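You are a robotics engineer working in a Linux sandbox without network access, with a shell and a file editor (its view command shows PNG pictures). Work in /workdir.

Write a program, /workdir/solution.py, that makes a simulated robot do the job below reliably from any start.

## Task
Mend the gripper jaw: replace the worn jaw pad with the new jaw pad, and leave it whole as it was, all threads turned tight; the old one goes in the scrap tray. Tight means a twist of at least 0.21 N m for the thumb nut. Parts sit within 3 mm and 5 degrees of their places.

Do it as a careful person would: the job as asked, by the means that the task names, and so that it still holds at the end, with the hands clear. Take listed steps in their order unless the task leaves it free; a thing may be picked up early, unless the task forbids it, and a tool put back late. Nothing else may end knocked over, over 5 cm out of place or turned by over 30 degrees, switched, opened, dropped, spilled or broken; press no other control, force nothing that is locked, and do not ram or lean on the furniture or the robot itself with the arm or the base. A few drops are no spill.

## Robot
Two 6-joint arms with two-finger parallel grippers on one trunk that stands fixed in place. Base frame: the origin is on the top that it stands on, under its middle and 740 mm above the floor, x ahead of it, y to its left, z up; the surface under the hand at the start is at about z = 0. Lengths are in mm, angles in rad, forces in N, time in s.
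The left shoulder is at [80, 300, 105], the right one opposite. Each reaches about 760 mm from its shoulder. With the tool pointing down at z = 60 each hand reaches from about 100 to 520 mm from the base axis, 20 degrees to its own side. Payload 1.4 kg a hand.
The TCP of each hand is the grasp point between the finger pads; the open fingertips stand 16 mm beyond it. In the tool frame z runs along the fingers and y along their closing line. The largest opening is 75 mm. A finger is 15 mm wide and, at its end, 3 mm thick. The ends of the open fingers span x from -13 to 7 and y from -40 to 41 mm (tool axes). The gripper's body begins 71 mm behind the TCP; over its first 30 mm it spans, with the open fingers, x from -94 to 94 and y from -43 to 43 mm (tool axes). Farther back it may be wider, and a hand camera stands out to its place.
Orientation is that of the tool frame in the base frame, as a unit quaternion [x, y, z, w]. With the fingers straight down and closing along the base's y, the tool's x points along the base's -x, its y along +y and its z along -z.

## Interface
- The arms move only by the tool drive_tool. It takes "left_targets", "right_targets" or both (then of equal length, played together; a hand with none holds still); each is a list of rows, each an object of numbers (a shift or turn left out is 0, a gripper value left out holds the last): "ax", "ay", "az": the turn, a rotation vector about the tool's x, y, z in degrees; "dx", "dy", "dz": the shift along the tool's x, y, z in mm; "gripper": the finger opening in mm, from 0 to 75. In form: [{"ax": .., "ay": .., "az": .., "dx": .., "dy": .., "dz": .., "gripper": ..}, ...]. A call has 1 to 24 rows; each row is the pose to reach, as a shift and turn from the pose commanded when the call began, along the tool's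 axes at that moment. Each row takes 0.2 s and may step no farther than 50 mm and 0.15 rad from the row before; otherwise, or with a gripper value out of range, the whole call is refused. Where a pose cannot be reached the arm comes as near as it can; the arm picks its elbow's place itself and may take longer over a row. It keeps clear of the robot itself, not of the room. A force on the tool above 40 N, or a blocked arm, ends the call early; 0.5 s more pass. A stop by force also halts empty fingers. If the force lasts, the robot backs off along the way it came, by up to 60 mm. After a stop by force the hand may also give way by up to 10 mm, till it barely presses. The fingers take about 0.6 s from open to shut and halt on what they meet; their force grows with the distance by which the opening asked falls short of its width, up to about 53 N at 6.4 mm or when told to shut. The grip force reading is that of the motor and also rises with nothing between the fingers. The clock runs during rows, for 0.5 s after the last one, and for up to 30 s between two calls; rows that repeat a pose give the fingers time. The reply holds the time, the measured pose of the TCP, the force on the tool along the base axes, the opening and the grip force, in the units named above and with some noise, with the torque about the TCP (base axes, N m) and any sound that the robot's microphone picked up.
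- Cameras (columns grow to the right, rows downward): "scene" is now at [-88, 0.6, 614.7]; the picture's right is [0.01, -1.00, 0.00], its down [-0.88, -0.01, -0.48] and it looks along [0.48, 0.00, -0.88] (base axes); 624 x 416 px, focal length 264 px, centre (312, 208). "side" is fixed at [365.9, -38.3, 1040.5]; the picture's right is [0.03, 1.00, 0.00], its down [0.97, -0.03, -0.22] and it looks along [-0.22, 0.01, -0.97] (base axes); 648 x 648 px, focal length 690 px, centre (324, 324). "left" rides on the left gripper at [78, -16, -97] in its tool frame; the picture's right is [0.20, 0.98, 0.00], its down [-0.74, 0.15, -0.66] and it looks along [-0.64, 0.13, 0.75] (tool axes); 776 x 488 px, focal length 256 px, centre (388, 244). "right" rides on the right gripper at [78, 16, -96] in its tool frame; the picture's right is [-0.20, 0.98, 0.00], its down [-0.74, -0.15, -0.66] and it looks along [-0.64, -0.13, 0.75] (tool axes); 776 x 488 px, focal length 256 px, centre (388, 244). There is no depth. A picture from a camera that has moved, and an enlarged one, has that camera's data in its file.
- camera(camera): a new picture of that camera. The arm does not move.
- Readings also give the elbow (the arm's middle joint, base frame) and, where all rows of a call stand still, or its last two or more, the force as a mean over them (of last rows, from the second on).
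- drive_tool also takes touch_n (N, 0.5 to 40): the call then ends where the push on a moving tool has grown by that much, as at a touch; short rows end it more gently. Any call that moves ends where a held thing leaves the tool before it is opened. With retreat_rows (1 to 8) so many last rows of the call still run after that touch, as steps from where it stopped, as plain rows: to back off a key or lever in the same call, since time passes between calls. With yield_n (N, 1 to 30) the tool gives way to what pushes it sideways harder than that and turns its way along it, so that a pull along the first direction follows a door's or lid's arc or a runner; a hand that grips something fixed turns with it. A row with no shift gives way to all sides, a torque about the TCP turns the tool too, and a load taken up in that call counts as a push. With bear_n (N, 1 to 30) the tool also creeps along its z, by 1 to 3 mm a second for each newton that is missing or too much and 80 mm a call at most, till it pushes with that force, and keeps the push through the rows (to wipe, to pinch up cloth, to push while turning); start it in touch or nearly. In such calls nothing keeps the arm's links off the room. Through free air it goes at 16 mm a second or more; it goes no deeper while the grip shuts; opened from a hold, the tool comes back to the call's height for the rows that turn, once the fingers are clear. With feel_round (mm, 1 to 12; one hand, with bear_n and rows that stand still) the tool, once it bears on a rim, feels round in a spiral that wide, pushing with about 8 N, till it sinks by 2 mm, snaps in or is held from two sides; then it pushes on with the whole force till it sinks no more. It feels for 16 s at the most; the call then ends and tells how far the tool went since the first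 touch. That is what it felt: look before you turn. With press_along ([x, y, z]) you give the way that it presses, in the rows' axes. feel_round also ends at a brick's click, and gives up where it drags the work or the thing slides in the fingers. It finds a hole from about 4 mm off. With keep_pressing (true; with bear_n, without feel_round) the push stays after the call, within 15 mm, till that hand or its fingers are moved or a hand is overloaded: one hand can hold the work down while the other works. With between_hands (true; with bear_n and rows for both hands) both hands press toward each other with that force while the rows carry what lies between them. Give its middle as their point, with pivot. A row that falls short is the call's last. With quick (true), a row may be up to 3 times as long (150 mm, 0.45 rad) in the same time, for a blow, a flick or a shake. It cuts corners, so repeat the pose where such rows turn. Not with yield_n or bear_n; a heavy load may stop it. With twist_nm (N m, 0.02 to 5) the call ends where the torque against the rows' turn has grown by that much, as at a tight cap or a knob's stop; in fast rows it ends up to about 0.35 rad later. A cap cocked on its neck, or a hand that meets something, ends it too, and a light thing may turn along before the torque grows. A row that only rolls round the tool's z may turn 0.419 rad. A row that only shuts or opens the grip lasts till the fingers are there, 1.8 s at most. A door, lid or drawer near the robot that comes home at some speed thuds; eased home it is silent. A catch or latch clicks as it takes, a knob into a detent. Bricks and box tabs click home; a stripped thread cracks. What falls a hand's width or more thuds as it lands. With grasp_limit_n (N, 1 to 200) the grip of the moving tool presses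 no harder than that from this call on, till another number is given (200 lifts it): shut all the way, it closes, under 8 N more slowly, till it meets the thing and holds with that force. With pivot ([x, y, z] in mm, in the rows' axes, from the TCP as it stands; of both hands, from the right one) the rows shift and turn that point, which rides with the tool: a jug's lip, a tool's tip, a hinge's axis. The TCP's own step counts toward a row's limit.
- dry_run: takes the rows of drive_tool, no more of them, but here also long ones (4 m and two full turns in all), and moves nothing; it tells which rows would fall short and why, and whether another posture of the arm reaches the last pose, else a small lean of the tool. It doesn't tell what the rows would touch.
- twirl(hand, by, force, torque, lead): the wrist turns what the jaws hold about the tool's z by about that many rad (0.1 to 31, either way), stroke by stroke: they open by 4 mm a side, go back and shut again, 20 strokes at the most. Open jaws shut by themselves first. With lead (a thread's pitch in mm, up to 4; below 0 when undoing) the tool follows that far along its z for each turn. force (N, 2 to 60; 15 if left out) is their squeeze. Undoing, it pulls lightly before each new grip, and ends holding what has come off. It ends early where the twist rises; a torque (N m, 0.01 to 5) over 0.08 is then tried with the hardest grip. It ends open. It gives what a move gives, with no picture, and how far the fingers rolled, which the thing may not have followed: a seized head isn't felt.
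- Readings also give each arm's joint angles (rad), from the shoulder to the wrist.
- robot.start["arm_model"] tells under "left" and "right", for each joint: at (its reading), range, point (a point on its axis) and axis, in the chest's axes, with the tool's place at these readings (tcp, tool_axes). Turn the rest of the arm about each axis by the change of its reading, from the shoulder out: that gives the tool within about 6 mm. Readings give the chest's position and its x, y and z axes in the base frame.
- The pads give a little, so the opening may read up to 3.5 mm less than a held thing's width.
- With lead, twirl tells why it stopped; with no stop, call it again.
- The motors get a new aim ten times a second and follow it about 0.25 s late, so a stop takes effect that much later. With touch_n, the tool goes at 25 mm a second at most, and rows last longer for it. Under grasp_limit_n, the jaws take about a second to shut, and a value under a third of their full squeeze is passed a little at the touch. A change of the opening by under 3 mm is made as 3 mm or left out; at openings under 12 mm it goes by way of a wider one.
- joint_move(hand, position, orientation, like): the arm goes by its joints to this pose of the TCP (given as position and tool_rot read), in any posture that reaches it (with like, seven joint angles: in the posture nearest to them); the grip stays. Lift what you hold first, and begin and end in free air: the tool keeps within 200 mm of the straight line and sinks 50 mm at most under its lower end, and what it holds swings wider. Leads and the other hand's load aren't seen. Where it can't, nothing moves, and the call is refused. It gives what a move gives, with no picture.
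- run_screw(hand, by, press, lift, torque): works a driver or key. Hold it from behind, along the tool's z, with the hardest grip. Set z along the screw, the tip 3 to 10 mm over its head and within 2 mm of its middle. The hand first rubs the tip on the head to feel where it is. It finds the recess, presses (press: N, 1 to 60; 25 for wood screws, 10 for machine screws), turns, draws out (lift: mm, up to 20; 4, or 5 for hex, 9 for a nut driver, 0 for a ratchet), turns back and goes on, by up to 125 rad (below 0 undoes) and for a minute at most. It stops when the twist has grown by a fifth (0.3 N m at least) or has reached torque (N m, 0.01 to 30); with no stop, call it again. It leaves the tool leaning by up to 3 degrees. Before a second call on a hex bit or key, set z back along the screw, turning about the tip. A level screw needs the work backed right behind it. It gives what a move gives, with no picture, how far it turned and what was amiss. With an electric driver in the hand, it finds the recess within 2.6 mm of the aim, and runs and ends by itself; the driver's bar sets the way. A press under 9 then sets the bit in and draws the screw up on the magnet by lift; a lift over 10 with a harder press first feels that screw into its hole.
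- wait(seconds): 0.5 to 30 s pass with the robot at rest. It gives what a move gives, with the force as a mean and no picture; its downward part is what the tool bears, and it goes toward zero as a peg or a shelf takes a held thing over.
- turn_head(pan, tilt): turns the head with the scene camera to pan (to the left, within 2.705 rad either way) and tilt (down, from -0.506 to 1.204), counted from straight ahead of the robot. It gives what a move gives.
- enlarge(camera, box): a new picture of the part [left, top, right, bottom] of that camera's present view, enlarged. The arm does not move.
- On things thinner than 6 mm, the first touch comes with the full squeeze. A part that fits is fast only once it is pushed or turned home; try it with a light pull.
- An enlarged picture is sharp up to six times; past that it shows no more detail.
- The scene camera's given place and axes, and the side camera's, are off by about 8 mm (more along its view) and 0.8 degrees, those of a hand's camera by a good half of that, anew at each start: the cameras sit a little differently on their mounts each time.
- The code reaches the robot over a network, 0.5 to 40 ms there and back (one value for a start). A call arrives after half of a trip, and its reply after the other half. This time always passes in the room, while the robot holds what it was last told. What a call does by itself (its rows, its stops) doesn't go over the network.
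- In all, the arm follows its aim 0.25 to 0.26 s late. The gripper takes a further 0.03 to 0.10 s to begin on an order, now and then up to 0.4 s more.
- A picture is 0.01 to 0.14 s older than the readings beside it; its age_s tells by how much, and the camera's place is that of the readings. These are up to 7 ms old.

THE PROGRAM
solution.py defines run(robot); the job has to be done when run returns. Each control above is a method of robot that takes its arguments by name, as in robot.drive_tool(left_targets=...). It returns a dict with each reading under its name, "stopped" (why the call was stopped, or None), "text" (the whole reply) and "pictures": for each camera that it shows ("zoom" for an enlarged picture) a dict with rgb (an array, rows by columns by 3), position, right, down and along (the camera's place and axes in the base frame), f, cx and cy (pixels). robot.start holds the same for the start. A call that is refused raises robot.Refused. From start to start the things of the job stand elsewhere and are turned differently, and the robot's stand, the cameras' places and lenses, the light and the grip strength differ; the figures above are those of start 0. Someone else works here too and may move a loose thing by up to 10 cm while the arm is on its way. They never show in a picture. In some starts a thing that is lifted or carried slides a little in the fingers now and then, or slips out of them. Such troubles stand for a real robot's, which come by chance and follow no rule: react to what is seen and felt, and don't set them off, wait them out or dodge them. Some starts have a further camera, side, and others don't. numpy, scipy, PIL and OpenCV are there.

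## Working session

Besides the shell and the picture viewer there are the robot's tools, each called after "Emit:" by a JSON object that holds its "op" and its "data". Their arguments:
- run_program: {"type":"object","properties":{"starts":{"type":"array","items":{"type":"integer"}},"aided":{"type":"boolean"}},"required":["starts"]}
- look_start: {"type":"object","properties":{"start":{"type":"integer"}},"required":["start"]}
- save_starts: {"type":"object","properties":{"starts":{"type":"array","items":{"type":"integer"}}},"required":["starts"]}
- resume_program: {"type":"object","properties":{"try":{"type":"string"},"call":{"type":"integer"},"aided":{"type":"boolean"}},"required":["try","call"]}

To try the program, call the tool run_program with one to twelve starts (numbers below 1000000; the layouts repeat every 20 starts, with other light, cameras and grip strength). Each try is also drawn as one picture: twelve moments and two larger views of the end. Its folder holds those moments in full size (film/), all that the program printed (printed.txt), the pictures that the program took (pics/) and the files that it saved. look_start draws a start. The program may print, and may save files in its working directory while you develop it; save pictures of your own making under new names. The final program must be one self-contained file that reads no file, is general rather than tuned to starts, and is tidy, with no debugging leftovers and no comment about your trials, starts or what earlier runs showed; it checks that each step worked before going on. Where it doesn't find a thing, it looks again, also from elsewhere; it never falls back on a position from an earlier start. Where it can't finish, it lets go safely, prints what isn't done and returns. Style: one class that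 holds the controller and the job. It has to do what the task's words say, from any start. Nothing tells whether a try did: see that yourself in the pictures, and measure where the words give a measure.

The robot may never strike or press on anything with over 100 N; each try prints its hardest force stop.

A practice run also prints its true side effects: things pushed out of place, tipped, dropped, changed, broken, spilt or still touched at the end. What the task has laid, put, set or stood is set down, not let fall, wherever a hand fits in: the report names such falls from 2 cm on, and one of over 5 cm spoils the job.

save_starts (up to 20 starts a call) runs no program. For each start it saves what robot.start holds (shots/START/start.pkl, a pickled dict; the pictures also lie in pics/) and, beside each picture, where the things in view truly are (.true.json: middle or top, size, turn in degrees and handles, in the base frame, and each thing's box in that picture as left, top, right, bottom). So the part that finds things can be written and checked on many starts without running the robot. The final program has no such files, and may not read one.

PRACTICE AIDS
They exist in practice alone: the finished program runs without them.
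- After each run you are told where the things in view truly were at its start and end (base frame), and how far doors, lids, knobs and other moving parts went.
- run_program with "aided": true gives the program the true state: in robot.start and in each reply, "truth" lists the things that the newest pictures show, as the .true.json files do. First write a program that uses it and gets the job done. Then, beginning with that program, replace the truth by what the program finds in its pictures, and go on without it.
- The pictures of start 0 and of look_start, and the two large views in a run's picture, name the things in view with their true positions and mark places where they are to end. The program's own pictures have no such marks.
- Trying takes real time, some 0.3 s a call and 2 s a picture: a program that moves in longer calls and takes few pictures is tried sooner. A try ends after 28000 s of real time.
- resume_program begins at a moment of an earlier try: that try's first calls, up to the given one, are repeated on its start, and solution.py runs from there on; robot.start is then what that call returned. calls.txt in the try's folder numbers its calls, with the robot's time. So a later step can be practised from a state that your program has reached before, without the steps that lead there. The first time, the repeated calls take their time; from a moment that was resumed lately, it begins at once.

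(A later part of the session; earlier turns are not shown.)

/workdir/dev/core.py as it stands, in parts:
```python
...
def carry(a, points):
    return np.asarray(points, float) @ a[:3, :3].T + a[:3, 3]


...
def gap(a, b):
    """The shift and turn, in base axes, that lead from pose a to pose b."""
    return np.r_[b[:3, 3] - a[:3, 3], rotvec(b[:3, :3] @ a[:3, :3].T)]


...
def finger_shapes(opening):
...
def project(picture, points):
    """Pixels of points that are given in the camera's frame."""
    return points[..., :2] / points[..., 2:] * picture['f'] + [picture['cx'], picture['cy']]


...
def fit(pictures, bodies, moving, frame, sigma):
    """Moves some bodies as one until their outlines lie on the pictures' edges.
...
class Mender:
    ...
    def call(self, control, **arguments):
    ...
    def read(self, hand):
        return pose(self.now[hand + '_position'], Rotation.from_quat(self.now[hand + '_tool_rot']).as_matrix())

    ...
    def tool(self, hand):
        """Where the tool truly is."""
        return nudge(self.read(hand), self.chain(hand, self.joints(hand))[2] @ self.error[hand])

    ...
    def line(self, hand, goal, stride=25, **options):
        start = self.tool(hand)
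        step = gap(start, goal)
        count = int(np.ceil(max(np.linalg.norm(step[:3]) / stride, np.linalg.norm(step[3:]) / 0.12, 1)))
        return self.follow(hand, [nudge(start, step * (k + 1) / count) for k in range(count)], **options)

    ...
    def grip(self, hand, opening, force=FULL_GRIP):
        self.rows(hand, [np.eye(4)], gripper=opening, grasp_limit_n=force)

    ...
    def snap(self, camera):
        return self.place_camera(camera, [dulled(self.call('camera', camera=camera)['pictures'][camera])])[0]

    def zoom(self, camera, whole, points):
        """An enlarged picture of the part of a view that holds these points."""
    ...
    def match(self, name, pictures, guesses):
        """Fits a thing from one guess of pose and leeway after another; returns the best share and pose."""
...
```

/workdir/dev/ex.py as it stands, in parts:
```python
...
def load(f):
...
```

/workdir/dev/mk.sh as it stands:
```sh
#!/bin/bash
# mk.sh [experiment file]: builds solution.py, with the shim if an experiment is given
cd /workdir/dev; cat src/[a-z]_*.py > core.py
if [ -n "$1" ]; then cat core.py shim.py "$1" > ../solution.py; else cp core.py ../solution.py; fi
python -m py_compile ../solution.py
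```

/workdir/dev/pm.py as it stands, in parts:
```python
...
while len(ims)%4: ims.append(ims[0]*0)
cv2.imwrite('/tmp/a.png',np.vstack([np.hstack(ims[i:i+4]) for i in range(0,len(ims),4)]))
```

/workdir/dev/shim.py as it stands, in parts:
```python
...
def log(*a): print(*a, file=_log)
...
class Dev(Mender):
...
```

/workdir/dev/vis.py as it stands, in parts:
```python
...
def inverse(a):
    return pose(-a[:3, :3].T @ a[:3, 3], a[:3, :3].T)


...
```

```bash
cd /workdir/runs/032_start107; cut -c1-500 log.txt | grep -v -E '^(left_|chest|head|right_(force|moment|grip|finger))'
```

```text
599 t1035 run<<module><_run_code r x0 {'seconds': 0.5} at [  98.51 -138.6   117.32] yaw -15 sl 37 F [-2.3, -3.7, -1.5] M [0.04, 0.04, 0.0] w 44.4 the right forearm leant on something, up to 6 N
joints [2.065, -0.017, 0.0, 2.138, 1.435, 2.047, -0.644] elbow [52.9, -286.0, 368.8] pos [81.9, -130.1, 114.5] [0.939, -0.157, 0.306, 0.001]
[[   0.77   -0.27    0.57   98.51]
 [  -0.21   -0.96   -0.17 -138.6 ]
 [   0.6     0.01   -0.8   117.32]
 [   0.      0.      0.      1.  ]] ease 0.10015809223736438 balls [[  98.51 -138.6   117.32]
 [  99.11 -137.96  242.32]
 [  15.73 -115.04  159.2 ]
 [ -33.03 -100.88  227.36]]
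600 dry_run right hand would fall short: row 1, 2, 3 (row 1: the arm would meet the robot's body; short by 5.0 mm and 0.0 rad; no clear posture reaches the last p
(20, 0, 0) right hand would fall short: row 1, 2, 3 (row 1: the arm would meet the robot's body; short by 5.0 mm and 0.0 rad; no clear posture reaches the last pose from here; it does with the tool turned by [0.192, -0.087, 0.157] rad about the base axes)
601 dry_run every row is in reach
(-20, 0, 0) every row is in reach
602 dry_run right hand would fall short: row 1, 2, 3 (row 1: the arm would meet the robot's body; short by 4.0 mm and 0.0 rad; no clear posture reaches the last p
(0, 20, 0) right hand would fall short: row 1, 2, 3 (row 1: the arm would meet the robot's body; short by 4.0 mm and 0.0 rad; no clear posture reaches the last pose from here; it does with the tool turned by [0.192, -0.087, 0.157] rad about the base axes)
603 dry_run every row is in reach
(0, -20, 0) every row is in reach
604 dry_run right hand would fall short: row 2, 3 (row 2: the arm would meet the robot's body; short by 16.0 mm and 0.0 rad; no clear posture reaches the last pos
(0, 0, 20) right hand would fall short: row 2, 3 (row 2: the arm would meet the robot's body; short by 16.0 mm and 0.0 rad; no clear posture reaches the last pose from here; it does with the tool turned by [0.192, -0.087, 0.157] rad about the base axes)
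605 dry_run every row is in reach
(0, 0, -20) every row is in reach
  way [ 105.1  -138.57  115.  ] -20.669971980168654 35.42148950592073 [-20.18 -89.94 228.03]
  way [ 112.58 -139.07  115.  ] -26.18987345922036 34.15643693994096 [ -5.2  -79.78 230.97]
  way [ 121.07 -140.29  115.  ] -32.05838171409568 32.89138430197164 [ 12.15 -70.69 233.86]
  way [ 130.71 -142.46  115.  ] -38.33761430725756 31.626331595292868 [ 32.1  -63.05 236.68]
  way [ 141.59 -145.89  115.  ] -45.098279664019174 30.36127882310896 [ 54.9  -57.39 239.45]
  way [ 153.78 -150.99  115.  ] -52.417024531947554 29.096225988552618 [ 80.73 -54.39 242.15]
  way [ 167.24 -158.23  115.  ] -60.36975941064381 27.831173094689007 [109.61 -54.94 244.79]
  way [ 181.76 -168.16  115.  ] -69.01865506022457 26.56612014451963 [141.31 -60.1  247.37]
  way [ 196.86 -181.31  115.  ] -78.39104852585614 25.30106714098602 [175.1  -71.   249.89]
  way [ 211.77 -198.    115.  ] -88.45170818068833 24.036014086973267 [209.65 -88.59 252.34]
  way [ 225.45 -218.19  115.  ] -99.07693534064038 22.770960985313536 [ 243.01 -113.29  254.72]
  way [ 236.79 -241.29  115.  ] -110.04690099714846 21.505907838789454 [ 272.88 -144.55  257.04]
  way [ 244.92 -266.14  115.  ] -121.07179894869788 20.240854650137038 [ 297.18 -180.76  259.28]
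  way [ 249.51 -291.29  115.  ] -131.8497844114369 18.975801422049216 [ 314.63 -219.55  261.45]
  way [ 250.8 -315.4  115. ] -142.1309150247737 17.710748157178386 [ 325.08 -258.41  263.56]
  way [ 249.45 -337.54  115.  ] -151.7563088304279 16.445694858139774 [ 329.28 -295.29  265.59]
  way [ 246.24 -357.22  115.  ] -160.66138765180906 15.180641527514041 [ 328.49 -328.91  267.55]
  way [ 241.92 -374.38  115.  ] -168.85437159006128 13.915588167849819 [ 324.02 -358.69  269.43]
  way [ 237.04 -389.18  115.  ] -176.38776486708198 12.65053478166709 [ 317.07 -384.57  271.24]
  way [ 232.   -401.92  115.  ] 176.66557638043489 11.385481371459036 [ 308.54 -406.77  272.97]
  way [ 227.05 -412.91  115.  ] 170.2282424979443 10.120427939695276 [ 299.12 -425.67  274.62]
  way [ 222.33 -422.43  115.  ] 164.22694527242646 8.855374488823799 [ 289.27 -441.65  276.2 ]
  way [ 217.92 -430.74  115.  ] 158.5963726084909 7.590321021273866 [ 279.33 -455.09  277.7 ]
  way [ 213.84 -438.06  115.  ] 153.28025599401386 6.325267539458395 [ 269.53 -466.34  279.12]
  way [ 210.1  -444.56  115.  ] 148.2310274258861 5.060214045776206 [ 260.02 -475.68  280.46]
  way [ 206.69 -450.4   115.  ] 143.40887512328234 3.79516054261461 [ 250.89 -483.38  281.72]
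  way [ 203.58 -455.67  115.  ] 138.78062782617363 2.5301070323513386 [ 242.23 -489.65  282.89]
  way [ 200.76 -460.48  115.  ] 134.31867387204298 1.2650535173577282 [ 234.08 -494.67  283.99]
  way [ 198.2 -464.9  115. ] 130.0 1.909095914243153e-06 [ 226.48 -498.61  285.  ]
606 dry_run right hand would fall short: row 1, 2, 3, 4, 5, 6, 7, 8, 9, 10, 11, 12, 13, 14, 15, 16, 17, 18, 19, 20, 21, 22, 23, 24 (row 1: the arm would meet the 
right hand would fall short: row 1, 2, 3, 4, 5, 6, 7, 8, 9, 10, 11, 12, 13, 14, 15, 16, 17, 18, 19, 20, 21, 22, 23, 24 (row 1: the arm would meet the robot's body; short by 8.0 mm and 0.087 rad; another posture of the arm reaches the last pose)
607 t1037 cruise<rest<run r x23  at [  98.51 -138.6   117.33] yaw -15 sl 37 F [-0.9, -3.2, -0.4] M [0.0, 0.0, 0.0] w 44.4 right hand out of reach, approached as far as the arm can: row 1 (row 1: the arm would meet the robot's body; short by 8.0 mm and 0.087 rad) | the right forearm leant on something, up to 6 N
t: 1036.7
right_position: [81.9, -130.1, 114.5]
right_tool_rot: [0.939, -0.157, 0.306, 0.001]
right_joint angles: [2.065, -0.017, 0.0, 2.138, 1.436, 2.047, -0.644]
right_elbow: [52.9, -286.0, 368.8]
right hand out of reach, approached as far as the arm can: row 1 (row 1: the arm would meet the robot's body; short by 8.0 mm and 0.087 rad)
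right joints allow a turn about the tool's z of: [0.0, -1.222]
the right forearm leant on something, up to 6 N
joints [2.065, -0.017, 0.0, 2.138, 1.436, 2.047, -0.644]
608 t1039 run<<module><_run_code r x0 {'hand': 'right', 'position': [198.19933608260595, -464.89955527058027, 115.0], 'orientation': [0.4226182617406994, 0.9063077870366499, 5.54953465218377e-17, 2.587790507509829e-17], 'like': [-0.8830153720020829, -0.041656698355560344, 0.0, 1.8982570928303282, 1.2455382602526894, 1.580135426731081, 0.03931732855691694]} at [ 192.58 -455.95  113.63] yaw 133 sl 2 F [-0.9, 1.1, -0.9] M [-0.02, -0.01, -0.01] w 44.4 the right forearm leant on something, up to 6 N
t: 1039.4
right_position: [198.1, -465.9, 113.6]
right_tool_rot: [0.42, 0.907, -0.003, 0.002]
right_joint angles: [-0.873, -0.049, 0.0, 1.918, 1.269, 1.574, -0.005]
right_elbow: [65.0, -305.0, 368.8]
the right forearm leant on something, up to 6 N
```

```bash
cd /workdir/runs; python - <<'E'
import re,glob
for f in sorted(glob.glob('02[2-9]_start*/log.txt')+glob.glob('031*/log.txt')):
    L=open(f).read().split('\n'); prev=None; mv=''; out=[]
    for l in L:
        if l.startswith('####'): mv=l[5:].split(' at ')[0].replace('move ','')
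        m=re.match(r'\d+ t(\d+) (\S+) .*at \[\s*(\S+)\s+(\S+)\s+(\S+)\s*\].* F \[(.*?)\]',l)
        if m:
            z=float(m.group(5).rstrip(']'))
            if m.group(2).startswith('press<set_down') and 'nut' in mv: out.append(f'{prev:.0f}>{z:.1f} F{m.group(6).split(",")[2]} r{(((float(m.group(3))-20)**2+(abs(float(m.group(4)))-300)**2)**.5):.0f}')
            prev=z
    print(f[:12],' | '.join(out))
E
grep -h 'press<set_down' 031*/log.txt | cut -c1-400 | head -8
```

```text
022_start0/l 33>20.7 F 0.5 r210 | 33>25.2 F 0.0 r182
022_start1/l 33>22.9 F 0.2 r211 | 36>25.7 F -0.2 r234
022_start11/ 32>23.0 F 0.1 r175
022_start13/ 35>25.2 F -0.2 r294 | 33>24.3 F 0.9 r203
022_start5/l 34>24.5 F 0.0 r180 | 35>24.1 F -0.6 r237
022_start6/l 34>19.6 F -0.2 r292 | 33>22.9 F 0.0 r191
022_start7/l 34>24.6 F 0.4 r180 | 33>24.5 F 1.4 r225
022_start9/l 34>24.5 F 1.2 r198 | 37>23.6 F 0.3 r307
023_start11/ 
023_start25/ 
023_start45/ 
023_start5/l 
024_start5/l 
025_start11/ 
025_start21/ 
025_start22/ 
025_start23/ 
025_start24/ 
025_start26/ 
025_start28/ 
025_start30/ 
025_start32/ 
025_start36/ 
025_start38/ 
025_start5/l 
026_start0/l 
026_start11/ 
026_start5/l 
026_start7/l 
027_start0/l 
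027_start7/l 
028_start0/l 
028_start11/ 
028_start13/ 
028_start5/l 
029_start0/l 
029_start11/ 35>24.4 F 0.2 r199
029_start13/ 33>18.2 F 0.0 r275 | 33>21.7 F 2.1 r184
029_start5/l 33>21.8 F -0.6 r181 | 34>23.5 F 0.0 r222
031_start107 32>23.6 F 1.0 r183 | 33>23.8 F -0.1 r198
031_start114 33>23.0 F 0.2 r214 | 36>25.3 F 0.3 r235
153 t258 press<set_down<lay_aside l x6 {'bear_n': 3, 'press_along': [0.018945779974473744, 0.01087764898476547, 0.9997613386072316]} at [201.48 280.14  23.59] yaw 90 sl 1 F [1.0, -0.2, 1.0] M [0.03, 0.06, -0.01] w 26.6 
266 t462 press<set_down<lay_aside r x6 {'bear_n': 3, 'press_along': [0.019660103431690782, 0.00948499062977944, 0.9997617292564304]} at [ 100.91 -119.71   23.84] yaw -150 sl 1 F [0.1, -0.7, -0.1] M [-0.04, 0.01, -0.01] w 26.6 
327 t538 press<set_down<lay_aside l x6 {'bear_n': 3, 'press_along': [-0.0009429785729050241, 0.011890214460595348, 0.9999288642655999]} at [340.65  60.15  16.2 ] yaw 90 sl 1 F [0.0, -1.1, 2.5] M [-0.12, -0.01, -0.03] w 51.4 
368 t581 press<set_down<discard r x6 {'bear_n': 3, 'press_along': [0.18294797402911842, -0.008058463339314268, 0.9830895686392215]} at [ 206.9  -226.03   31.05] yaw -91 sl 11 F [0.3, -0.1, -0.1] M [-0.05, 0.04, -0.02] w 28.1 
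145 t247 press<set_down<lay_aside l x6 {'bear_n': 3, 'press_along': [0.01644265131616659, 0.01458507369605906, 0.9997584282430307]} at [209.61 201.6   22.96] yaw 90 sl 1 F [0.2, -0.8, 0.2] M [0.01, 0.02, 0.03] w 26.7 
258 t445 press<set_down<lay_aside r x6 {'bear_n': 3, 'press_along': [0.02850641070726515, 0.008378558130299849, 0.9995584946926548]} at [ 211.17 -162.71   25.33] yaw -90 sl 2 F [0.3, 0.2, 0.3] M [-0.05, -0.05, 0.0] w 26.4 
292 t482 press<set_down<lay_aside l x6 {'bear_n': 3, 'press_along': [0.17923677661919626, 0.004906351907902865, 0.9837937312354234]} at [188.31  22.48  18.73] yaw 90 sl 10 F [-0.5, -1.6, 1.4] M [0.0, 0.08, -0.01] w 51.6 
332 t524 press<set_down<discard r x6 {'bear_n': 3, 'press_along': [0.20642130886693502, 0.03170553982915689, 0.9779493862106582]} at [ 312.38 -278.93   29.75] yaw -90 sl 12 F [1.6, 0.3, 2.6] M [-0.05, 0.12, -0.01] w 28.2 
```

```bash
cd /workdir/dev; cat > x16.py <<'E'
def run(robot):
    s = Dev(robot); s.call('turn_head', pan=0, tilt=0.9); h = 'right'
    p = np.array([250., -30, 230]); eye = np.array(s.snap('scene')['position']); v = (eye - p) / np.linalg.norm(eye - p)
    z = np.array([0, 1., 0]); z -= v * (z @ v); z /= np.linalg.norm(z); out = []
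    for name, R in (('side', np.column_stack([np.cross(v, z), v, z])), ('side2', np.column_stack([np.cross(-v, z), -v, z])), ('back', np.column_stack([-v, np.cross(z, -v), z])), ('front', np.column_stack([v, np.cross(z, v), z]))):
        try: s.call('joint_move', hand=h, position=p.tolist(), orientation=Rotation.from_matrix(R).as_quat().tolist())
        except RuntimeError as e: log(name, e); continue
        for w in (44, 75):
            s.grip(h, w); whole = s.snap('scene'); t = s.tool(h)
            close = s.zoom('scene', whole, carry(t, np.array(list(product((-110, 110), (-80, 80), (-210, 20))))))
            out.append((name, w, t, {k: v for k, v in close.items() if k != 'hands'}))
    pickle.dump(out, open('hand.pkl', 'wb'))
E
./mk.sh x16.py
```

```text
(no output)
```

Emit:
{"op": "run_program", "data": {"starts": [1], "aided": true}}

```text
start 1: the program ran to its end; ended at 8 s after 18 calls; force stops 0; side effects: none; picture: runs/033_start1/film.png
truly, at the start (base frame, mm): new jaw pad middle [254.0, 235.0, 13.0], turned -159.0 degrees; clamp frame middle [300.0, 20.0, 38.0], turned -90.0 degrees; thumb nut middle [300.0, 110.0, 55.0], turned -90.0 degrees; thumb nut middle [300.0, -70.0, 55.0], turned -90.0 degrees; worn jaw pad middle [300.0, 20.0, 42.0], turned -90.0 degrees; jaw scrap top [310.0, -270.0, 4.0], turned -90.0 degrees; scrap tray middle [310.0, -270.0, 18.0], turned -90.0 degrees; leaflet middle [547.0, 66.0, 133.0], turned -94.0 degrees; folding rule middle [670.0, -460.0, 17.0], turned -97.0 degrees; marker pen middle [670.0, 490.0, 9.0], turned -75.0 degrees
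truly, at the end (base frame, mm): new jaw pad middle [254.0, 235.0, 13.0], turned -159.0 degrees; clamp frame middle [300.0, 20.0, 38.0], turned -90.0 degrees; thumb nut middle [300.0, 110.0, 55.0], turned -90.0 degrees; thumb nut middle [300.0, -70.0, 55.0], turned -90.0 degrees; worn jaw pad middle [300.0, 20.0, 42.0], turned -90.0 degrees; jaw scrap top [310.0, -270.0, 4.0], turned -90.0 degrees; leaflet middle [547.0, 66.0, 133.0], turned -94.0 degrees; scrap tray middle [310.0, -270.0, 18.0], turned -90.0 degrees; marker pen middle [670.0, 490.0, 9.0], turned -75.0 degrees
```

```bash
cd /workdir/dev; cut -c1-200 ../runs/033_start1/log.txt | head -20; cat > hv.py <<'E'
from core import *
import pickle
out = pickle.load(open('/workdir/runs/033_start1/hand.pkl','rb')); ims=[]
for name,w,t,p in out:
    if w!=44: continue
    m,sh,_=fit([p|{'hands':{}}],{'h':(finger_shapes(w),t)},['h'],t,(10,10,10,0.04,0.04,0.04)); print(name,sh,gap(t,m@t)); t=m@t
    g=np.mgrid[-230:30:0.4,-130:130:0.4]
    for off in ([0] if 'side' in name else [-44]):
        P=np.dstack([g[1],0*g[0]+off,g[0]]) if 'side' in name else np.dstack([0*g[0]+off,g[1],g[0]])
        px=project(p,carry(inverse(p['pose'])@t,P)).astype(np.float32)-0.5
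        im=cv2.remap(np.uint8(255*(p['rgb']/255)**0.55),px,None,cv2.INTER_LINEAR)[...,::-1].copy()
        for k in range(-220,30,20): cv2.line(im,(0,int((k+230)/.4)),(650,int((k+230)/.4)),(0,200,0),1); cv2.putText(im,str(k),(0,int((k+230)/.4)),0,0.4,(0,0,255),1)
        for k in range(-120,130,20): cv2.line(im,(int((k+130)/.4),0),(int((k+130)/.4),650),(0,200,0),1); cv2.putText(im,str(k),(int((k+130)/.4),645),0,0.4,(0,0,255),1)
        cv2.putText(im,name,(300,15),0,0.6,(0,0,255),2); ims.append(im)
while len(ims)%2: ims.append(ims[0]*0)
cv2.imwrite('/tmp/a.png',np.vstack([np.hstack(ims[i:i+2]) for i in range(0,len(ims),2)]))
E
python hv.py
```

```text
1 t1 run<<module><_run_code l x0 {'pan': 0, 'tilt': 0.9} at [394.09 296.12 108.22] yaw 180 sl 2 F [-0.1, -0.3, 0.4] M [0.03, -0.02, 0.03] w 75.0 
3 t3 run<<module><_run_code r x0 {'hand': 'right', 'position': [250.0, -30.0, 230.0], 'orientation': [-0.23086661053811436, 0.6848888774274884, 0.6463632138089341, 0.24462712349480667]} at [250.93 -30
4 t4 grip<run<<module> r x1 {'grasp_limit_n': 200, 'g': 44} at [250.43 -30.43 225.67] yaw 180 sl 87 F [1.6, 0.4, 0.1] M [-0.05, 0.01, -0.02] w 43.9 
7 t5 grip<run<<module> r x1 {'grasp_limit_n': 200, 'g': 75} at [249.04 -30.82 226.3 ] yaw 180 sl 87 F [0.9, 0.3, 0.3] M [0.04, 0.0, 0.0] w 75.0 
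side2 the robot refused a call: it found no way there; nothing moved
11 t6 run<<module><_run_code r x0 {'hand': 'right', 'position': [250.0, -30.0, 230.0], 'orientation': [0.6475369154492736, -0.32104222372716484, -0.2840703137084908, -0.6300253094791646]} at [248.78 -
12 t7 grip<run<<module> r x1 {'grasp_limit_n': 200, 'g': 44} at [248.18 -31.38 223.38] yaw -6 sl 87 F [0.6, 1.4, 0.5] M [-0.02, 0.0, -0.02] w 43.9 
15 t8 grip<run<<module> r x1 {'grasp_limit_n': 200, 'g': 75} at [248.28 -31.48 223.38] yaw -6 sl 87 F [0.5, -0.3, -0.3] M [-0.03, -0.01, 0.04] w 75.0 
front the robot refused a call: it found no way there; nothing moved
side 0.65 [-4.08748356e+00  9.47803530e-01 -2.52054792e+00 -1.38375686e-03
  3.84698150e-03  4.72700224e-03]
back 0.5510204081632653 [-6.83961451e+00  4.43994079e+00  3.86727173e+00 -2.21793052e-02
  3.92089829e-03  2.81402756e-02]
```

View /tmp/a.png

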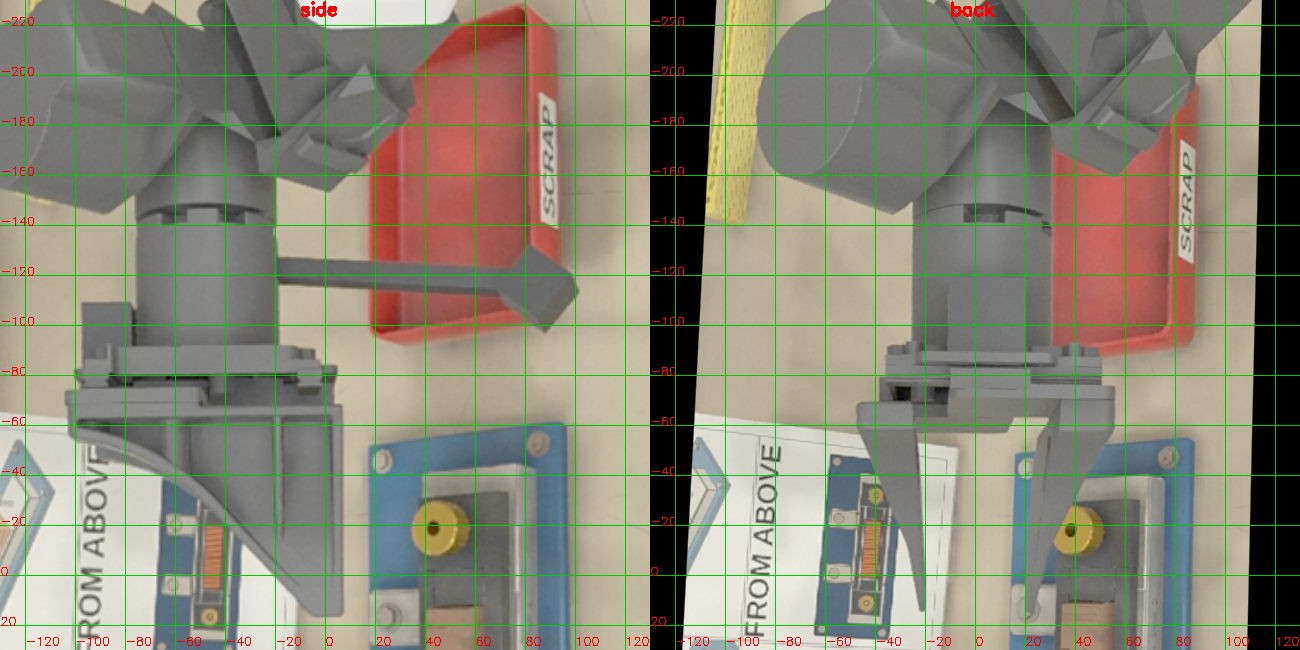

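```bash
cd /workdir/runs/029_start0; n=$(grep -n 'move worn pad in the tray at call 4' log.txt | tail -1 | cut -d: -f1); grep -n -E '####|>>>> (grasp|examine)' log.txt | sed -n '22,50p' | cut -c1-190; awk '/at call 476/{f=1} f&&!/likely|weigh|look fit/{print; if(++k>38) exit}' log.txt | cut -c1-260
```

```text
532:>>>> grasp worn pad right margin 10 span 43 at [-0.   -9.15 -4.22] slant 152 tool slant 28 z [ 0.46  0.07 -0.88] ease 0.20
582:>>>> examine [518] worn pad True guess [ 438. -396.] centre [ 430.16 -395.28    9.46] tilt 179 yaw 90 TRUE ([419.0, -395.0, 13.0], 179.0, 180)
583:#### move worn pad in the tray at call 518
586:>>>> grasp worn pad right margin 10 span 43 at [-0.   -5.4   2.85] slant 152 tool slant 28 z [ 0.47 -0.01 -0.88] ease 0.36
636:>>>> examine [562] worn pad True guess [ 423. -273.] centre [ 430.83 -259.96   11.73] tilt 179 yaw 121 TRUE ([427.0, -274.0, 25.0], -151.0, 124)
637:#### move worn pad in the tray at call 562
640:>>>> grasp worn pad right margin 10 span 43 at [ -0.   -43.46   4.61] slant 152 tool slant 28 z [ 0.4   0.26 -0.88] ease 0.36
689:>>>> examine [605] worn pad True guess [ 438. -423.] centre [ 430.44 -421.82    9.77] tilt 178 yaw 90 TRUE ([416.0, -421.0, 13.0], 179.0, 180)
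690:#### move worn pad in the tray at call 605
693:>>>> grasp worn pad right margin 10 span 43 at [-0.   -4.46  4.61] slant 152 tool slant 27 z [ 0.45 -0.02 -0.89] ease 0.36
744:>>>> examine [647] worn pad True guess [ 438. -402.] centre [ 430.73 -398.98   10.36] tilt 179 yaw 91 TRUE ([417.0, -399.0, 13.0], -180.0, 180)
745:#### move worn pad in the tray at call 647
748:>>>> grasp worn pad right margin 10 span 43 at [-0.   -4.46  4.61] slant 152 tool slant 27 z [ 0.45  0.   -0.89] ease 0.36
796:>>>> examine [688] worn pad True guess [ 420. -270.] centre [ 429.5  -260.91    9.43] tilt 179 yaw 122 TRUE ([417.0, -263.0, 13.0], -149.0, 180)
797:#### move worn pad in the tray at call 688
800:>>>> grasp worn pad right margin 10 span 43 at [ -0.   -43.46   4.61] slant 152 tool slant 28 z [ 0.39  0.25 -0.88] ease 0.36
848:>>>> examine [730] worn pad True guess [ 435. -423.] centre [ 427.96 -419.82   10.02] tilt 178 yaw 90 TRUE ([415.0, -419.0, 13.0], 179.0, 180)
849:#### move worn pad in the tray at call 730
852:>>>> grasp worn pad right margin 10 span 43 at [-0.   -4.46  4.61] slant 152 tool slant 27 z [ 0.45 -0.02 -0.89] ease 0.36
904:>>>> examine [773] worn pad True guess [ 438. -423.] centre [ 429.29 -419.89    9.72] tilt 178 yaw 90 TRUE ([417.0, -419.0, 13.0], 179.0, 180)
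905:#### move worn pad in the tray at call 773
908:>>>> grasp worn pad right margin 10 span 43 at [-0.   -4.46  4.61] slant 152 tool slant 26 z [ 0.45 -0.   -0.9 ] ease 0.36
957:>>>> examine [813] worn pad True guess [ 477. -330.] centre [ 468.51 -324.91   11.86] tilt 179 yaw -179 TRUE ([458.0, -327.0, 13.0], -90.0, 180)
958:#### move worn pad in the tray at call 813
961:>>>> grasp worn pad right margin 10 span 43 at [-0.   -4.46  4.61] slant 152 tool slant 28 z [ 0.    0.47 -0.89] ease 0.24
1007:>>>> examine [851] worn pad True guess [ 477. -327.] centre [ 468.51 -322.64   12.2 ] tilt 178 yaw -179 TRUE ([458.0, -326.0, 13.0], -90.0, 180)
1008:#### move worn pad in the tray at call 851
1011:>>>> grasp worn pad right margin 10 span 43 at [-0.   -4.46  4.61] slant 152 tool slant 28 z [-0.03  0.46 -0.89] ease 0.21
1060:>>>> examine [894] worn pad True guess [ 423. -273.] centre [ 430.33 -261.26   10.2 ] tilt 179 yaw 119 TRUE ([418.0, -263.0, 13.0], -152.0, 180)
#### move worn pad in the tray at call 476
477 t725 grip<release<pick r x1 {'grasp_limit_n': 200, 'g': 60} at [ 197.24 -466.75  116.96] yaw 130 sl 0 F [1.3, -0.7, 0.6] M [-0.02, -0.01, 0.0] w 59.4 
478 dry_run every row is in reach
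>>>> grasp worn pad right margin 10 span 43 at [-0.   -9.15 -4.22] slant 152 tool slant 28 z [ 0.46  0.07 -0.88] ease 0.20
479 t728 cruise<approach<approach r x13  at [ 254.86 -207.06   99.87] yaw -172 sl 28 F [1.6, -0.5, 0.2] M [0.01, 0.01, 0.07] w 59.4 
      [481:1] refit fit worn pad share 0.56 moved [-0.71  0.27  2.74] [-0.6   1.31 -0.78] centre [ 271.51 -206.07   14.57] tilt 178 [-1.38 -0.62] yaw 97.7 TRUE ([251.0, -28.0, 81.0], -91.0, 1)
482 dry_run every row is in reach
483 t732 line<settle<approach r x2 {'touch_n': 20} at [ 252.9  -207.86   52.87] yaw -172 sl 27 F [-0.7, -0.3, 1.0] M [0.0, 0.07, 0.02] w 59.4 
      [485:2] refit fit worn pad share 0.61 moved [ 0.3  -0.56 -0.55] [ 1.06 -1.52  1.01] centre [ 272.15 -206.39   14.02] tilt 180 [0.14 0.42] yaw 98.7 TRUE ([251.0, -28.0, 81.0], -91.0, 1)
486 t734 line<settle<approach r x1 {'touch_n': 20} at [ 262.56 -210.11   30.76] yaw -172 sl 28 F [1.0, 0.0, 0.5] M [-0.03, 0.02, -0.05] w 59.4 
487 t735 line<settle<approach r x1 {'touch_n': 20} at [ 262.77 -209.59   29.97] yaw -172 sl 28 F [-2.0, -1.1, 3.0] M [0.08, -0.07, 0.01] w 59.4 
488 t735 line<settle<approach r x1 {'touch_n': 20} at [ 262.55 -208.76   30.17] yaw -171 sl 28 F [-1.3, -2.9, 0.5] M [0.14, -0.03, 0.08] w 59.4 
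      [490:2] refit fit worn pad share 0.68 moved [ 0.16  0.57 -0.19] [-0.28  0.1  -0.13] centre [ 272.29 -205.88   13.83] tilt 180 [0.04 0.14] yaw 98.6 TRUE ([251.0, -28.0, 81.0], -91.0, 1)
491 t737 line<settle<approach r x1 {'touch_n': 20} at [ 262.77 -208.31   30.38] yaw -171 sl 28 F [-2.5, -6.2, 0.2] M [0.14, -0.04, 0.1] w 59.4 
492 t737 line<settle<approach r x1 {'touch_n': 20} at [ 262.77 -208.32   30.37] yaw -171 sl 28 F [-2.5, -3.1, 0.4] M [-0.02, 0.04, 0.05] w 59.4 
493 t738 line<settle<approach r x1 {'touch_n': 20} at [ 262.69 -204.73   31.27] yaw -171 sl 28 F [0.9, -0.9, 0.0] M [-0.03, 0.05, 0.05] w 59.4 
494 t740 grip<pick<take r x1 {'grasp_limit_n': 35, 'g': 0} at [ 263.29 -205.42   30.56] yaw -171 sl 28 F [-1.2, -1.0, -0.3] M [-0.04, -0.04, 0.03] w 42.0 
495 t741 rise<take<move r x3  at [ 260.65 -205.3    95.43] yaw -171 sl 27 F [0.2, -0.8, -3.5] M [0.06, -0.05, 0.04] w 42.0 
496 t741 rise<take<move r x1  at [ 261.16 -205.18   98.33] yaw -171 sl 27 F [-1.0, -0.7, -2.5] M [0.0, -0.04, 0.02] w 42.0 
497 dry_run every row is in reach
498 t750 cruise<turn_up<move r x10  at [ 422.39 -421.64  102.23] yaw 157 sl 60 F [2.4, -3.7, -0.9] M [-0.08, 0.06, 0.04] w 42.0 
499 t753 line<settle<turn_up r x3 {'touch_n': 15} at [ 420.97 -422.08   50.2 ] yaw 156 sl 60 F [-0.6, 1.0, -0.2] M [0.02, 0.04, -0.01] w 42.0 
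500 t755 press<turn_up<move r x6 {'bear_n': 3, 'press_along': [0.27300301949692274, -0.820627400381003, 0.5020358762971825]} at [ 421.54 -421.07   32.58] yaw 156 sl 60 F [0.0, 0.6, -0.5] M [0.01, 0.06, 0.04] w 42.0 
501 t756 grip<release<let_go r x1 {'grasp_limit_n': 200, 'g': 60} at [ 421.66 -418.82   37.11] yaw 156 sl 61 F [0.3, -2.1, 0.8] M [-0.05, 0.07, 0.04] w 60.0 
502 t757 line<turn_up<move r x2  at [ 405.83 -444.14   53.73] yaw 156 sl 61 F [2.6, -3.9, -0.2] M [0.01, 0.06, 0.01] w 60.0 
503 t758 rise<cruise<rest r x2  at [ 404.8  -443.17   97.24] yaw 156 sl 61 F [-0.3, 1.1, -1.5] M [-0.05, -0.07, 0.04] w 60.0 
504 t758 rise<cruise<rest r x1  at [ 405.54 -443.78  101.51] yaw 156 sl 61 F [0.3, 1.0, -0.9] M [0.01, -0.03, -0.06] w 60.0 
505 t761 cruise<rest<use r x12  at [ 201.45 -467.38  117.09] yaw 130 sl 1 F [1.0, -0.4, 0.8] M [0.01, -0.03, -0.03] w 60.0 
509 t767 cruise<examine<examine r x19 {'g': 75} at [ 371.07 -361.95  125.27] yaw 71 sl 0 F [-4.7, 0.6, -2.4] M [0.01, -0.08, 0.05] w 75.0 
512 t772 cruise<examine<examine r x15 {'g': 75} at [ 320.26 -389.18  123.15] yaw 160 sl 0 F [2.9, -0.2, 1.6] M [0.04, 0.05, -0.06] w 75.0 
515 t777 cruise<examine<examine r x15 {'g': 75} at [ 346.15 -445.58  124.48] yaw -109 sl 0 F [-1.1, 0.3, -0.6] M [-0.02, -0.06, -0.07] w 75.0 
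518 t784 cruise<rest<use r x17  at [ 198.65 -465.33  115.49] yaw 130 sl 0 F [5.0, -2.8, 1.7] M [-0.03, -0.01, 0.06] w 75.0 
>>>> examine [518] worn pad True guess [ 438. -396.] centre [ 430.16 -395.28    9.46] tilt 179 yaw 90 TRUE ([419.0, -395.0, 13.0], 179.0, 180)
#### move worn pad in the tray at call 518
519 t790 grip<release<pick r x1 {'grasp_limit_n': 200, 'g': 60} at [ 198.53 -464.64  115.38] yaw 130 sl 0 F [-0.5, -0.4, 0.9] M [-0.01, -0.03, 0.03] w 60.0 
520 dry_run every row is in reach
>>>> grasp worn pad right margin 10 span 43 at [-0.   -5.4   2.85] slant 152 tool slant 28 z [ 0.47 -0.01 -0.88] ease 0.36
521 t793 cruise<approach<approach r x9  at [ 414.45 -395.98   98.27] yaw -180 sl 28 F [-6.0, 1.6, -2.5] M [-0.06, -0.02, -0.1] w 60.0 
      [523:2] refit fit worn pad share 0.82 moved [-0.13  1.15  0.96] [0.05 0.33 0.22] centre [ 429.95 -394.12   10.42] tilt 179 [-0.54 -0.6 ] yaw 90.7 TRUE ([419.0, -395.0, 13.0], 179.0, 180)
```

```bash
cd /workdir/runs; sed -n '1046,1075p;1112,1123p' 031_start107/log.txt | grep -v 'fit ' | cut -c1-210; grep -n -B6 -A2 'worn pad is not where' 031_start114/log.txt | cut -c1-260; python - <<'E'
import re,glob,numpy as np
for f in sorted(glob.glob('02[29]_start*/log.txt')+glob.glob('031*/log.txt')):
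    F=[]
    for l in open(f):
        m=re.match(r'\d+ t(\d+) (\S+) .*at \[\s*(\S+)\s+(\S+)\s+(\S+)\s*\].* F \[(.*?)\]',l)
        if m and m.group(2).startswith(('cruise','rise','line<settle')) and float(m.group(5).rstrip(']'))>75: F.append(eval(m.group(6)))
    F=np.array(F); n=np.linalg.norm(F,axis=1); print(f[:12],len(F),np.percentile(n,[50,95,100]).round(1),F[:,2].max())
E
```

```text
952 t1428 grip<grip_nut<run_down r x1 {'grasp_limit_n': 200, 'g': 0} at [199.78 -24.3   62.68] yaw -20 sl 0 F [0.9, 0.1, -0.4] M [-0.16, 0.02, -0.05] w 27.0 stops so far: 3, the hardest at 46 N
953 t1437 stroke<run_down<turn r x24 {'twist_nm': 0.2} at [198.92 -24.43  62.24] yaw 148 sl 1 F [2.4, 2.7, 0.1] M [0.15, -0.01, 0.19] w 27.0 stops so far: 3, the hardest at 46 N
954 t1438 grip<release<grip_nut r x1 {'grasp_limit_n': 200, 'g': 44} at [198.88 -23.89  62.76] yaw 147 sl 0 F [-1.1, -0.1, -0.6] M [-0.06, 0.0, 0.01] w 44.0 stops so far: 3, the hardest at 46 N
955 t1444 stroke<grip_nut<run_down r x24  at [200.58 -23.91  63.48] yaw -21 sl 0 F [0.4, 4.1, 0.8] M [-0.12, -0.1, -0.04] w 44.0 stops so far: 3, the hardest at 46 N
958 t1446 grip<grip_nut<run_down r x1 {'grasp_limit_n': 200, 'g': 0} at [198.83 -23.61  63.31] yaw -20 sl 0 F [0.5, 0.7, -0.1] M [-0.1, 0.0, -0.03] w 26.6 stops so far: 3, the hardest at 46 N
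959 t1450 stroke<run_down<turn r x24 {'twist_nm': 0.2} at [199.49 -24.12  63.38] yaw -93 sl 1 F [-0.4, 2.2, 0.8] M [-0.14, 0.03, 0.02] w 26.6 stops so far: 3, the hardest at 46 N | stopped in row 10 (right hand
960 t1451 grip<release<run_down r x1 {'grasp_limit_n': 200, 'g': 44} at [199.56 -24.4   63.34] yaw -93 sl 1 F [0.0, -0.1, -0.6] M [-0.01, 0.0, 0.01] w 43.7 stops so far: 3, the hardest at 46 N
>>>> drag {'left': np.float64(0.08), 'right': np.float64(0.065)}
#### turn right nut snug at call 960
961 t1452 grip<release<grip_nut r x1 {'grasp_limit_n': 200, 'g': 44} at [199.56 -24.4   63.34] yaw -93 sl 1 F [-0.2, 0.1, 0.2] M [0.04, 0.01, -0.05] w 43.7 stops so far: 3, the hardest at 46 N
962 t1454 stroke<grip_nut<tighten r x9  at [200.58 -25.11  61.63] yaw -20 sl 0 F [-1.6, -0.3, -0.9] M [0.05, -0.09, -0.09] w 43.7 stops so far: 3, the hardest at 46 N
965 t1456 line<settle<grip_nut r x1  at [199.76 -23.72  61.96] yaw -20 sl 0 F [0.0, -0.5, -1.1] M [0.02, -0.02, 0.01] w 43.7 stops so far: 3, the hardest at 46 N
966 t1457 grip<grip_nut<tighten r x1 {'grasp_limit_n': 200, 'g': 0} at [199.87 -23.63  62.22] yaw -20 sl 0 F [1.6, 1.7, -0.3] M [-0.3, 0.1, -0.07] w 26.6 stops so far: 3, the hardest at 46 N
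967 t1458 tighten<turn<turn r x5  at [199.71 -23.81  62.14] yaw -24 sl 0 F [0.5, -1.7, -0.3] M [-0.14, 0.05, 0.08] w 26.6 stops so far: 3, the hardest at 46 N
968 t1460 tighten<turn<turn r x5  at [199.81 -24.    62.22] yaw -28 sl 0 F [0.0, -1.1, -0.9] M [-0.06, -0.02, 0.17] w 26.6 stops so far: 3, the hardest at 46 N
969 t1461 tighten<turn<turn r x5  at [200.43 -24.53  62.17] yaw -33 sl 0 F [-0.2, -3.4, 0.0] M [0.16, -0.11, 0.2] w 26.6 stops so far: 3, the hardest at 46 N
970 t1463 tighten<turn<turn r x5  at [200.25 -24.26  62.1 ] yaw -38 sl 0 F [-0.7, -1.5, 0.5] M [0.23, -0.2, 0.25] w 26.6 stops so far: 3, the hardest at 46 N
971 t1464 tighten<turn<turn r x5  at [200.16 -24.32  62.23] yaw -43 sl 0 F [0.8, -2.9, -0.2] M [0.23, -0.11, 0.2] w 26.6 stops so far: 3, the hardest at 46 N
972 t1466 tighten<turn<turn r x5  at [199.99 -24.51  62.29] yaw -48 sl 0 F [0.7, -1.6, 0.2] M [-0.19, 0.11, 0.19] w 26.6 stops so far: 3, the hardest at 46 N
973 t1468 tighten<turn<turn r x5  at [200.3  -24.58  62.33] yaw -53 sl 0 F [0.3, -0.9, -0.3] M [-0.09, 0.0, 0.22] w 26.6 stops so far: 3, the hardest at 46 N
974 t1469 tighten<turn<turn r x5  at [200.18 -24.87  62.3 ] yaw -57 sl 0 F [0.5, -1.1, 0.6] M [-0.1, -0.02, 0.21] w 26.6 stops so far: 3, the hardest at 46 N
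975 t1471 tighten<turn<turn r x5  at [199.94 -24.88  62.44] yaw -63 sl 0 F [-1.1, -2.4, -1.0] M [0.06, -0.29, 0.23] w 26.6 stops so far: 3, the hardest at 46 N
976 t1472 tighten<turn<turn r x5  at [199.86 -25.01  62.5 ] yaw -68 sl 0 F [-0.2, -1.3, -0.1] M [0.1, -0.26, 0.25] w 26.6 stops so far: 3, the hardest at 46 N
977 t1474 tighten<turn<turn r x5  at [199.86 -24.91  62.51] yaw -72 sl 0 F [-0.4, -1.0, -0.1] M [-0.16, 0.12, 0.24] w 26.6 stops so far: 3, the hardest at 46 N
978 t1475 tighten<turn<turn r x5  at [199.69 -25.04  62.49] yaw -77 sl 0 F [-0.1, -1.5, 0.1] M [-0.08, -0.06, 0.28] w 26.6 stops so far: 3, the hardest at 46 N
979 t1477 tighten<turn<turn r x5  at [199.69 -25.25  62.54] yaw -80 sl 0 F [-2.0, -1.6, -0.2] M [-0.11, 0.14, 0.22] w 26.6 stops so far: 3, the hardest at 46 N
1016 t1534 tighten<turn<turn r x5  at [197.27 -25.01  62.03] yaw -172 sl 1 F [0.4, 3.0, 0.0] M [-0.08, -0.07, 0.39] w 26.6 stops so far: 3, the hardest at 46 N
1017 t1536 tighten<turn<turn r x5  at [197.09 -24.8   62.27] yaw -174 sl 1 F [1.1, 3.0, 0.2] M [0.02, -0.12, 0.33] w 26.6 stops so far: 3, the hardest at 46 N
1018 t1537 tighten<turn<turn r x5  at [197.06 -24.76  62.23] yaw -177 sl 1 F [0.8, 2.0, 0.1] M [-0.01, -0.14, 0.37] w 26.6 stops so far: 3, the hardest at 46 N
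1019 t1539 tighten<turn<turn r x5  at [197.08 -24.75  62.12] yaw -179 sl 1 F [0.5, 3.3, 0.2] M [0.04, -0.09, 0.33] w 26.6 stops so far: 3, the hardest at 46 N
1020 t1540 tighten<turn<turn r x5  at [197.02 -24.73  62.19] yaw 179 sl 1 F [0.4, 0.8, 0.9] M [0.32, -0.2, 0.38] w 26.6 stops so far: 3, the hardest at 46 N
1021 t1542 tighten<turn<turn r x5  at [197.09 -24.49  62.08] yaw 176 sl 1 F [1.0, 3.0, 0.4] M [0.02, -0.11, 0.36] w 26.6 stops so far: 3, the hardest at 46 N
1022 t1544 tighten<turn<turn r x5  at [196.89 -24.47  61.99] yaw 174 sl 1 F [1.7, 2.2, 0.0] M [0.07, -0.11, 0.41] w 26.6 stops so far: 3, the hardest at 46 N
1023 t1545 tighten<turn<turn r x5  at [196.99 -24.3   61.91] yaw 171 sl 1 F [0.7, 1.6, 1.2] M [0.04, -0.14, 0.37] w 26.6 stops so far: 3, the hardest at 46 N
1024 t1547 tighten<turn<turn r x5  at [196.94 -24.19  61.89] yaw 169 sl 1 F [1.9, 1.3, 0.0] M [0.27, -0.26, 0.37] w 26.6 stops so far: 3, the hardest at 46 N
1025 t1548 tighten<turn<turn r x5  at [196.53 -24.27  61.92] yaw 167 sl 2 F [2.9, 2.7, 0.7] M [-0.36, 0.09, 0.73] w 26.6 stops so far: 3, the hardest at 46 N
1026 t1549 grip<release<tighten r x1 {'grasp_limit_n': 200, 'g': 44} at [194.19 -24.18  63.17] yaw 164 sl 1 F [1.5, 1.4, 0.2] M [0.02, -0.03, 0.08] w 43.7 stops so far: 3, the hardest at 46 N
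>>>> drag {'left': np.float64(0.08), 'right': np.float64(0.065)}
332-332 t524 press<set_down<discard r x6 {'bear_n': 3, 'press_along': [0.20642130886693502, 0.03170553982915689, 0.9779493862106582]} at [ 312.38 -278.93   29.75] yaw -90 sl 12 F [1.6, 0.3, 2.6] M [-0.05, 0.12, -0.01] w 28.2 
333-333 t524 grip<release<let_go r x1 {'grasp_limit_n': 200, 'g': 46} at [ 312.18 -279.4    28.67] yaw -90 sl 12 F [-0.2, 0.6, -0.2] M [0.02, 0.01, 0.0] w 46.2 
334-334 t525 rise<move<move r x2  at [ 312.22 -279.55   56.49] yaw -90 sl 12 F [-0.1, -0.9, -1.6] M [0.0, -0.02, 0.05] w 46.2 
335-      [336:0] look fit fixture share 0.35 moved [-0.17 -0.1  -0.21] [-0.06 -0.01  0.04]
336-      [336:1] look fit fixture share 0.40 moved [-0.28 -0.33 -0.44] [ 0.12 -0.24  0.18]
337-      [336:2] refit fit worn pad share 0.34 moved [-0.3  -3.25 -1.66] [-0.09  0.42  0.45] centre [ 312.83 -276.68   17.  ] tilt 2 [-1.61 -0.8 ] yaw 0.3 TRUE ([313.0, -270.0, 17.0], -89.0, 0)
338:!!!! mishap worn pad the worn pad is not where it was put
339-#### mishap at call 336
340-337 t526 grip<release<draw_back r x1 {'grasp_limit_n': 200, 'g': 46} at [ 312.42 -279.55   56.37] yaw -90 sl 12 F [0.0, -0.3, -1.0] M [-0.02, -0.04, -0.01] w 46.2 
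022_start0/l 62 [2.9 7.  7.7] 2.8
022_start1/l 48 [2.8 7.4 9.9] 1.2
022_start11/ 27 [2.8 5.2 6.5] 1.9
022_start13/ 57 [2.8 7.3 7.5] 2.9
022_start5/l 148 [1.5 4.9 7.7] 2.5
022_start6/l 60 [2.8 7.1 8.7] 2.5
022_start7/l 61 [2.8 6.4 8.8] 2.9
022_start9/l 59 [ 2.5  7.5 11. ] 2.3
029_start0/l 653 [ 3.1  6.9 10.7] 3.2
029_start11/ 219 [ 2.4  6.6 11.6] 2.9
029_start13/ 387 [ 3.1  6.9 10. ] 3.3
029_start5/l 171 [ 2.9  6.4 11.7] 2.7
031_start107 164 [2.4 6.  9.3] 3.2
031_start114 120 [2.6 6.1 8.8] 2.4
```

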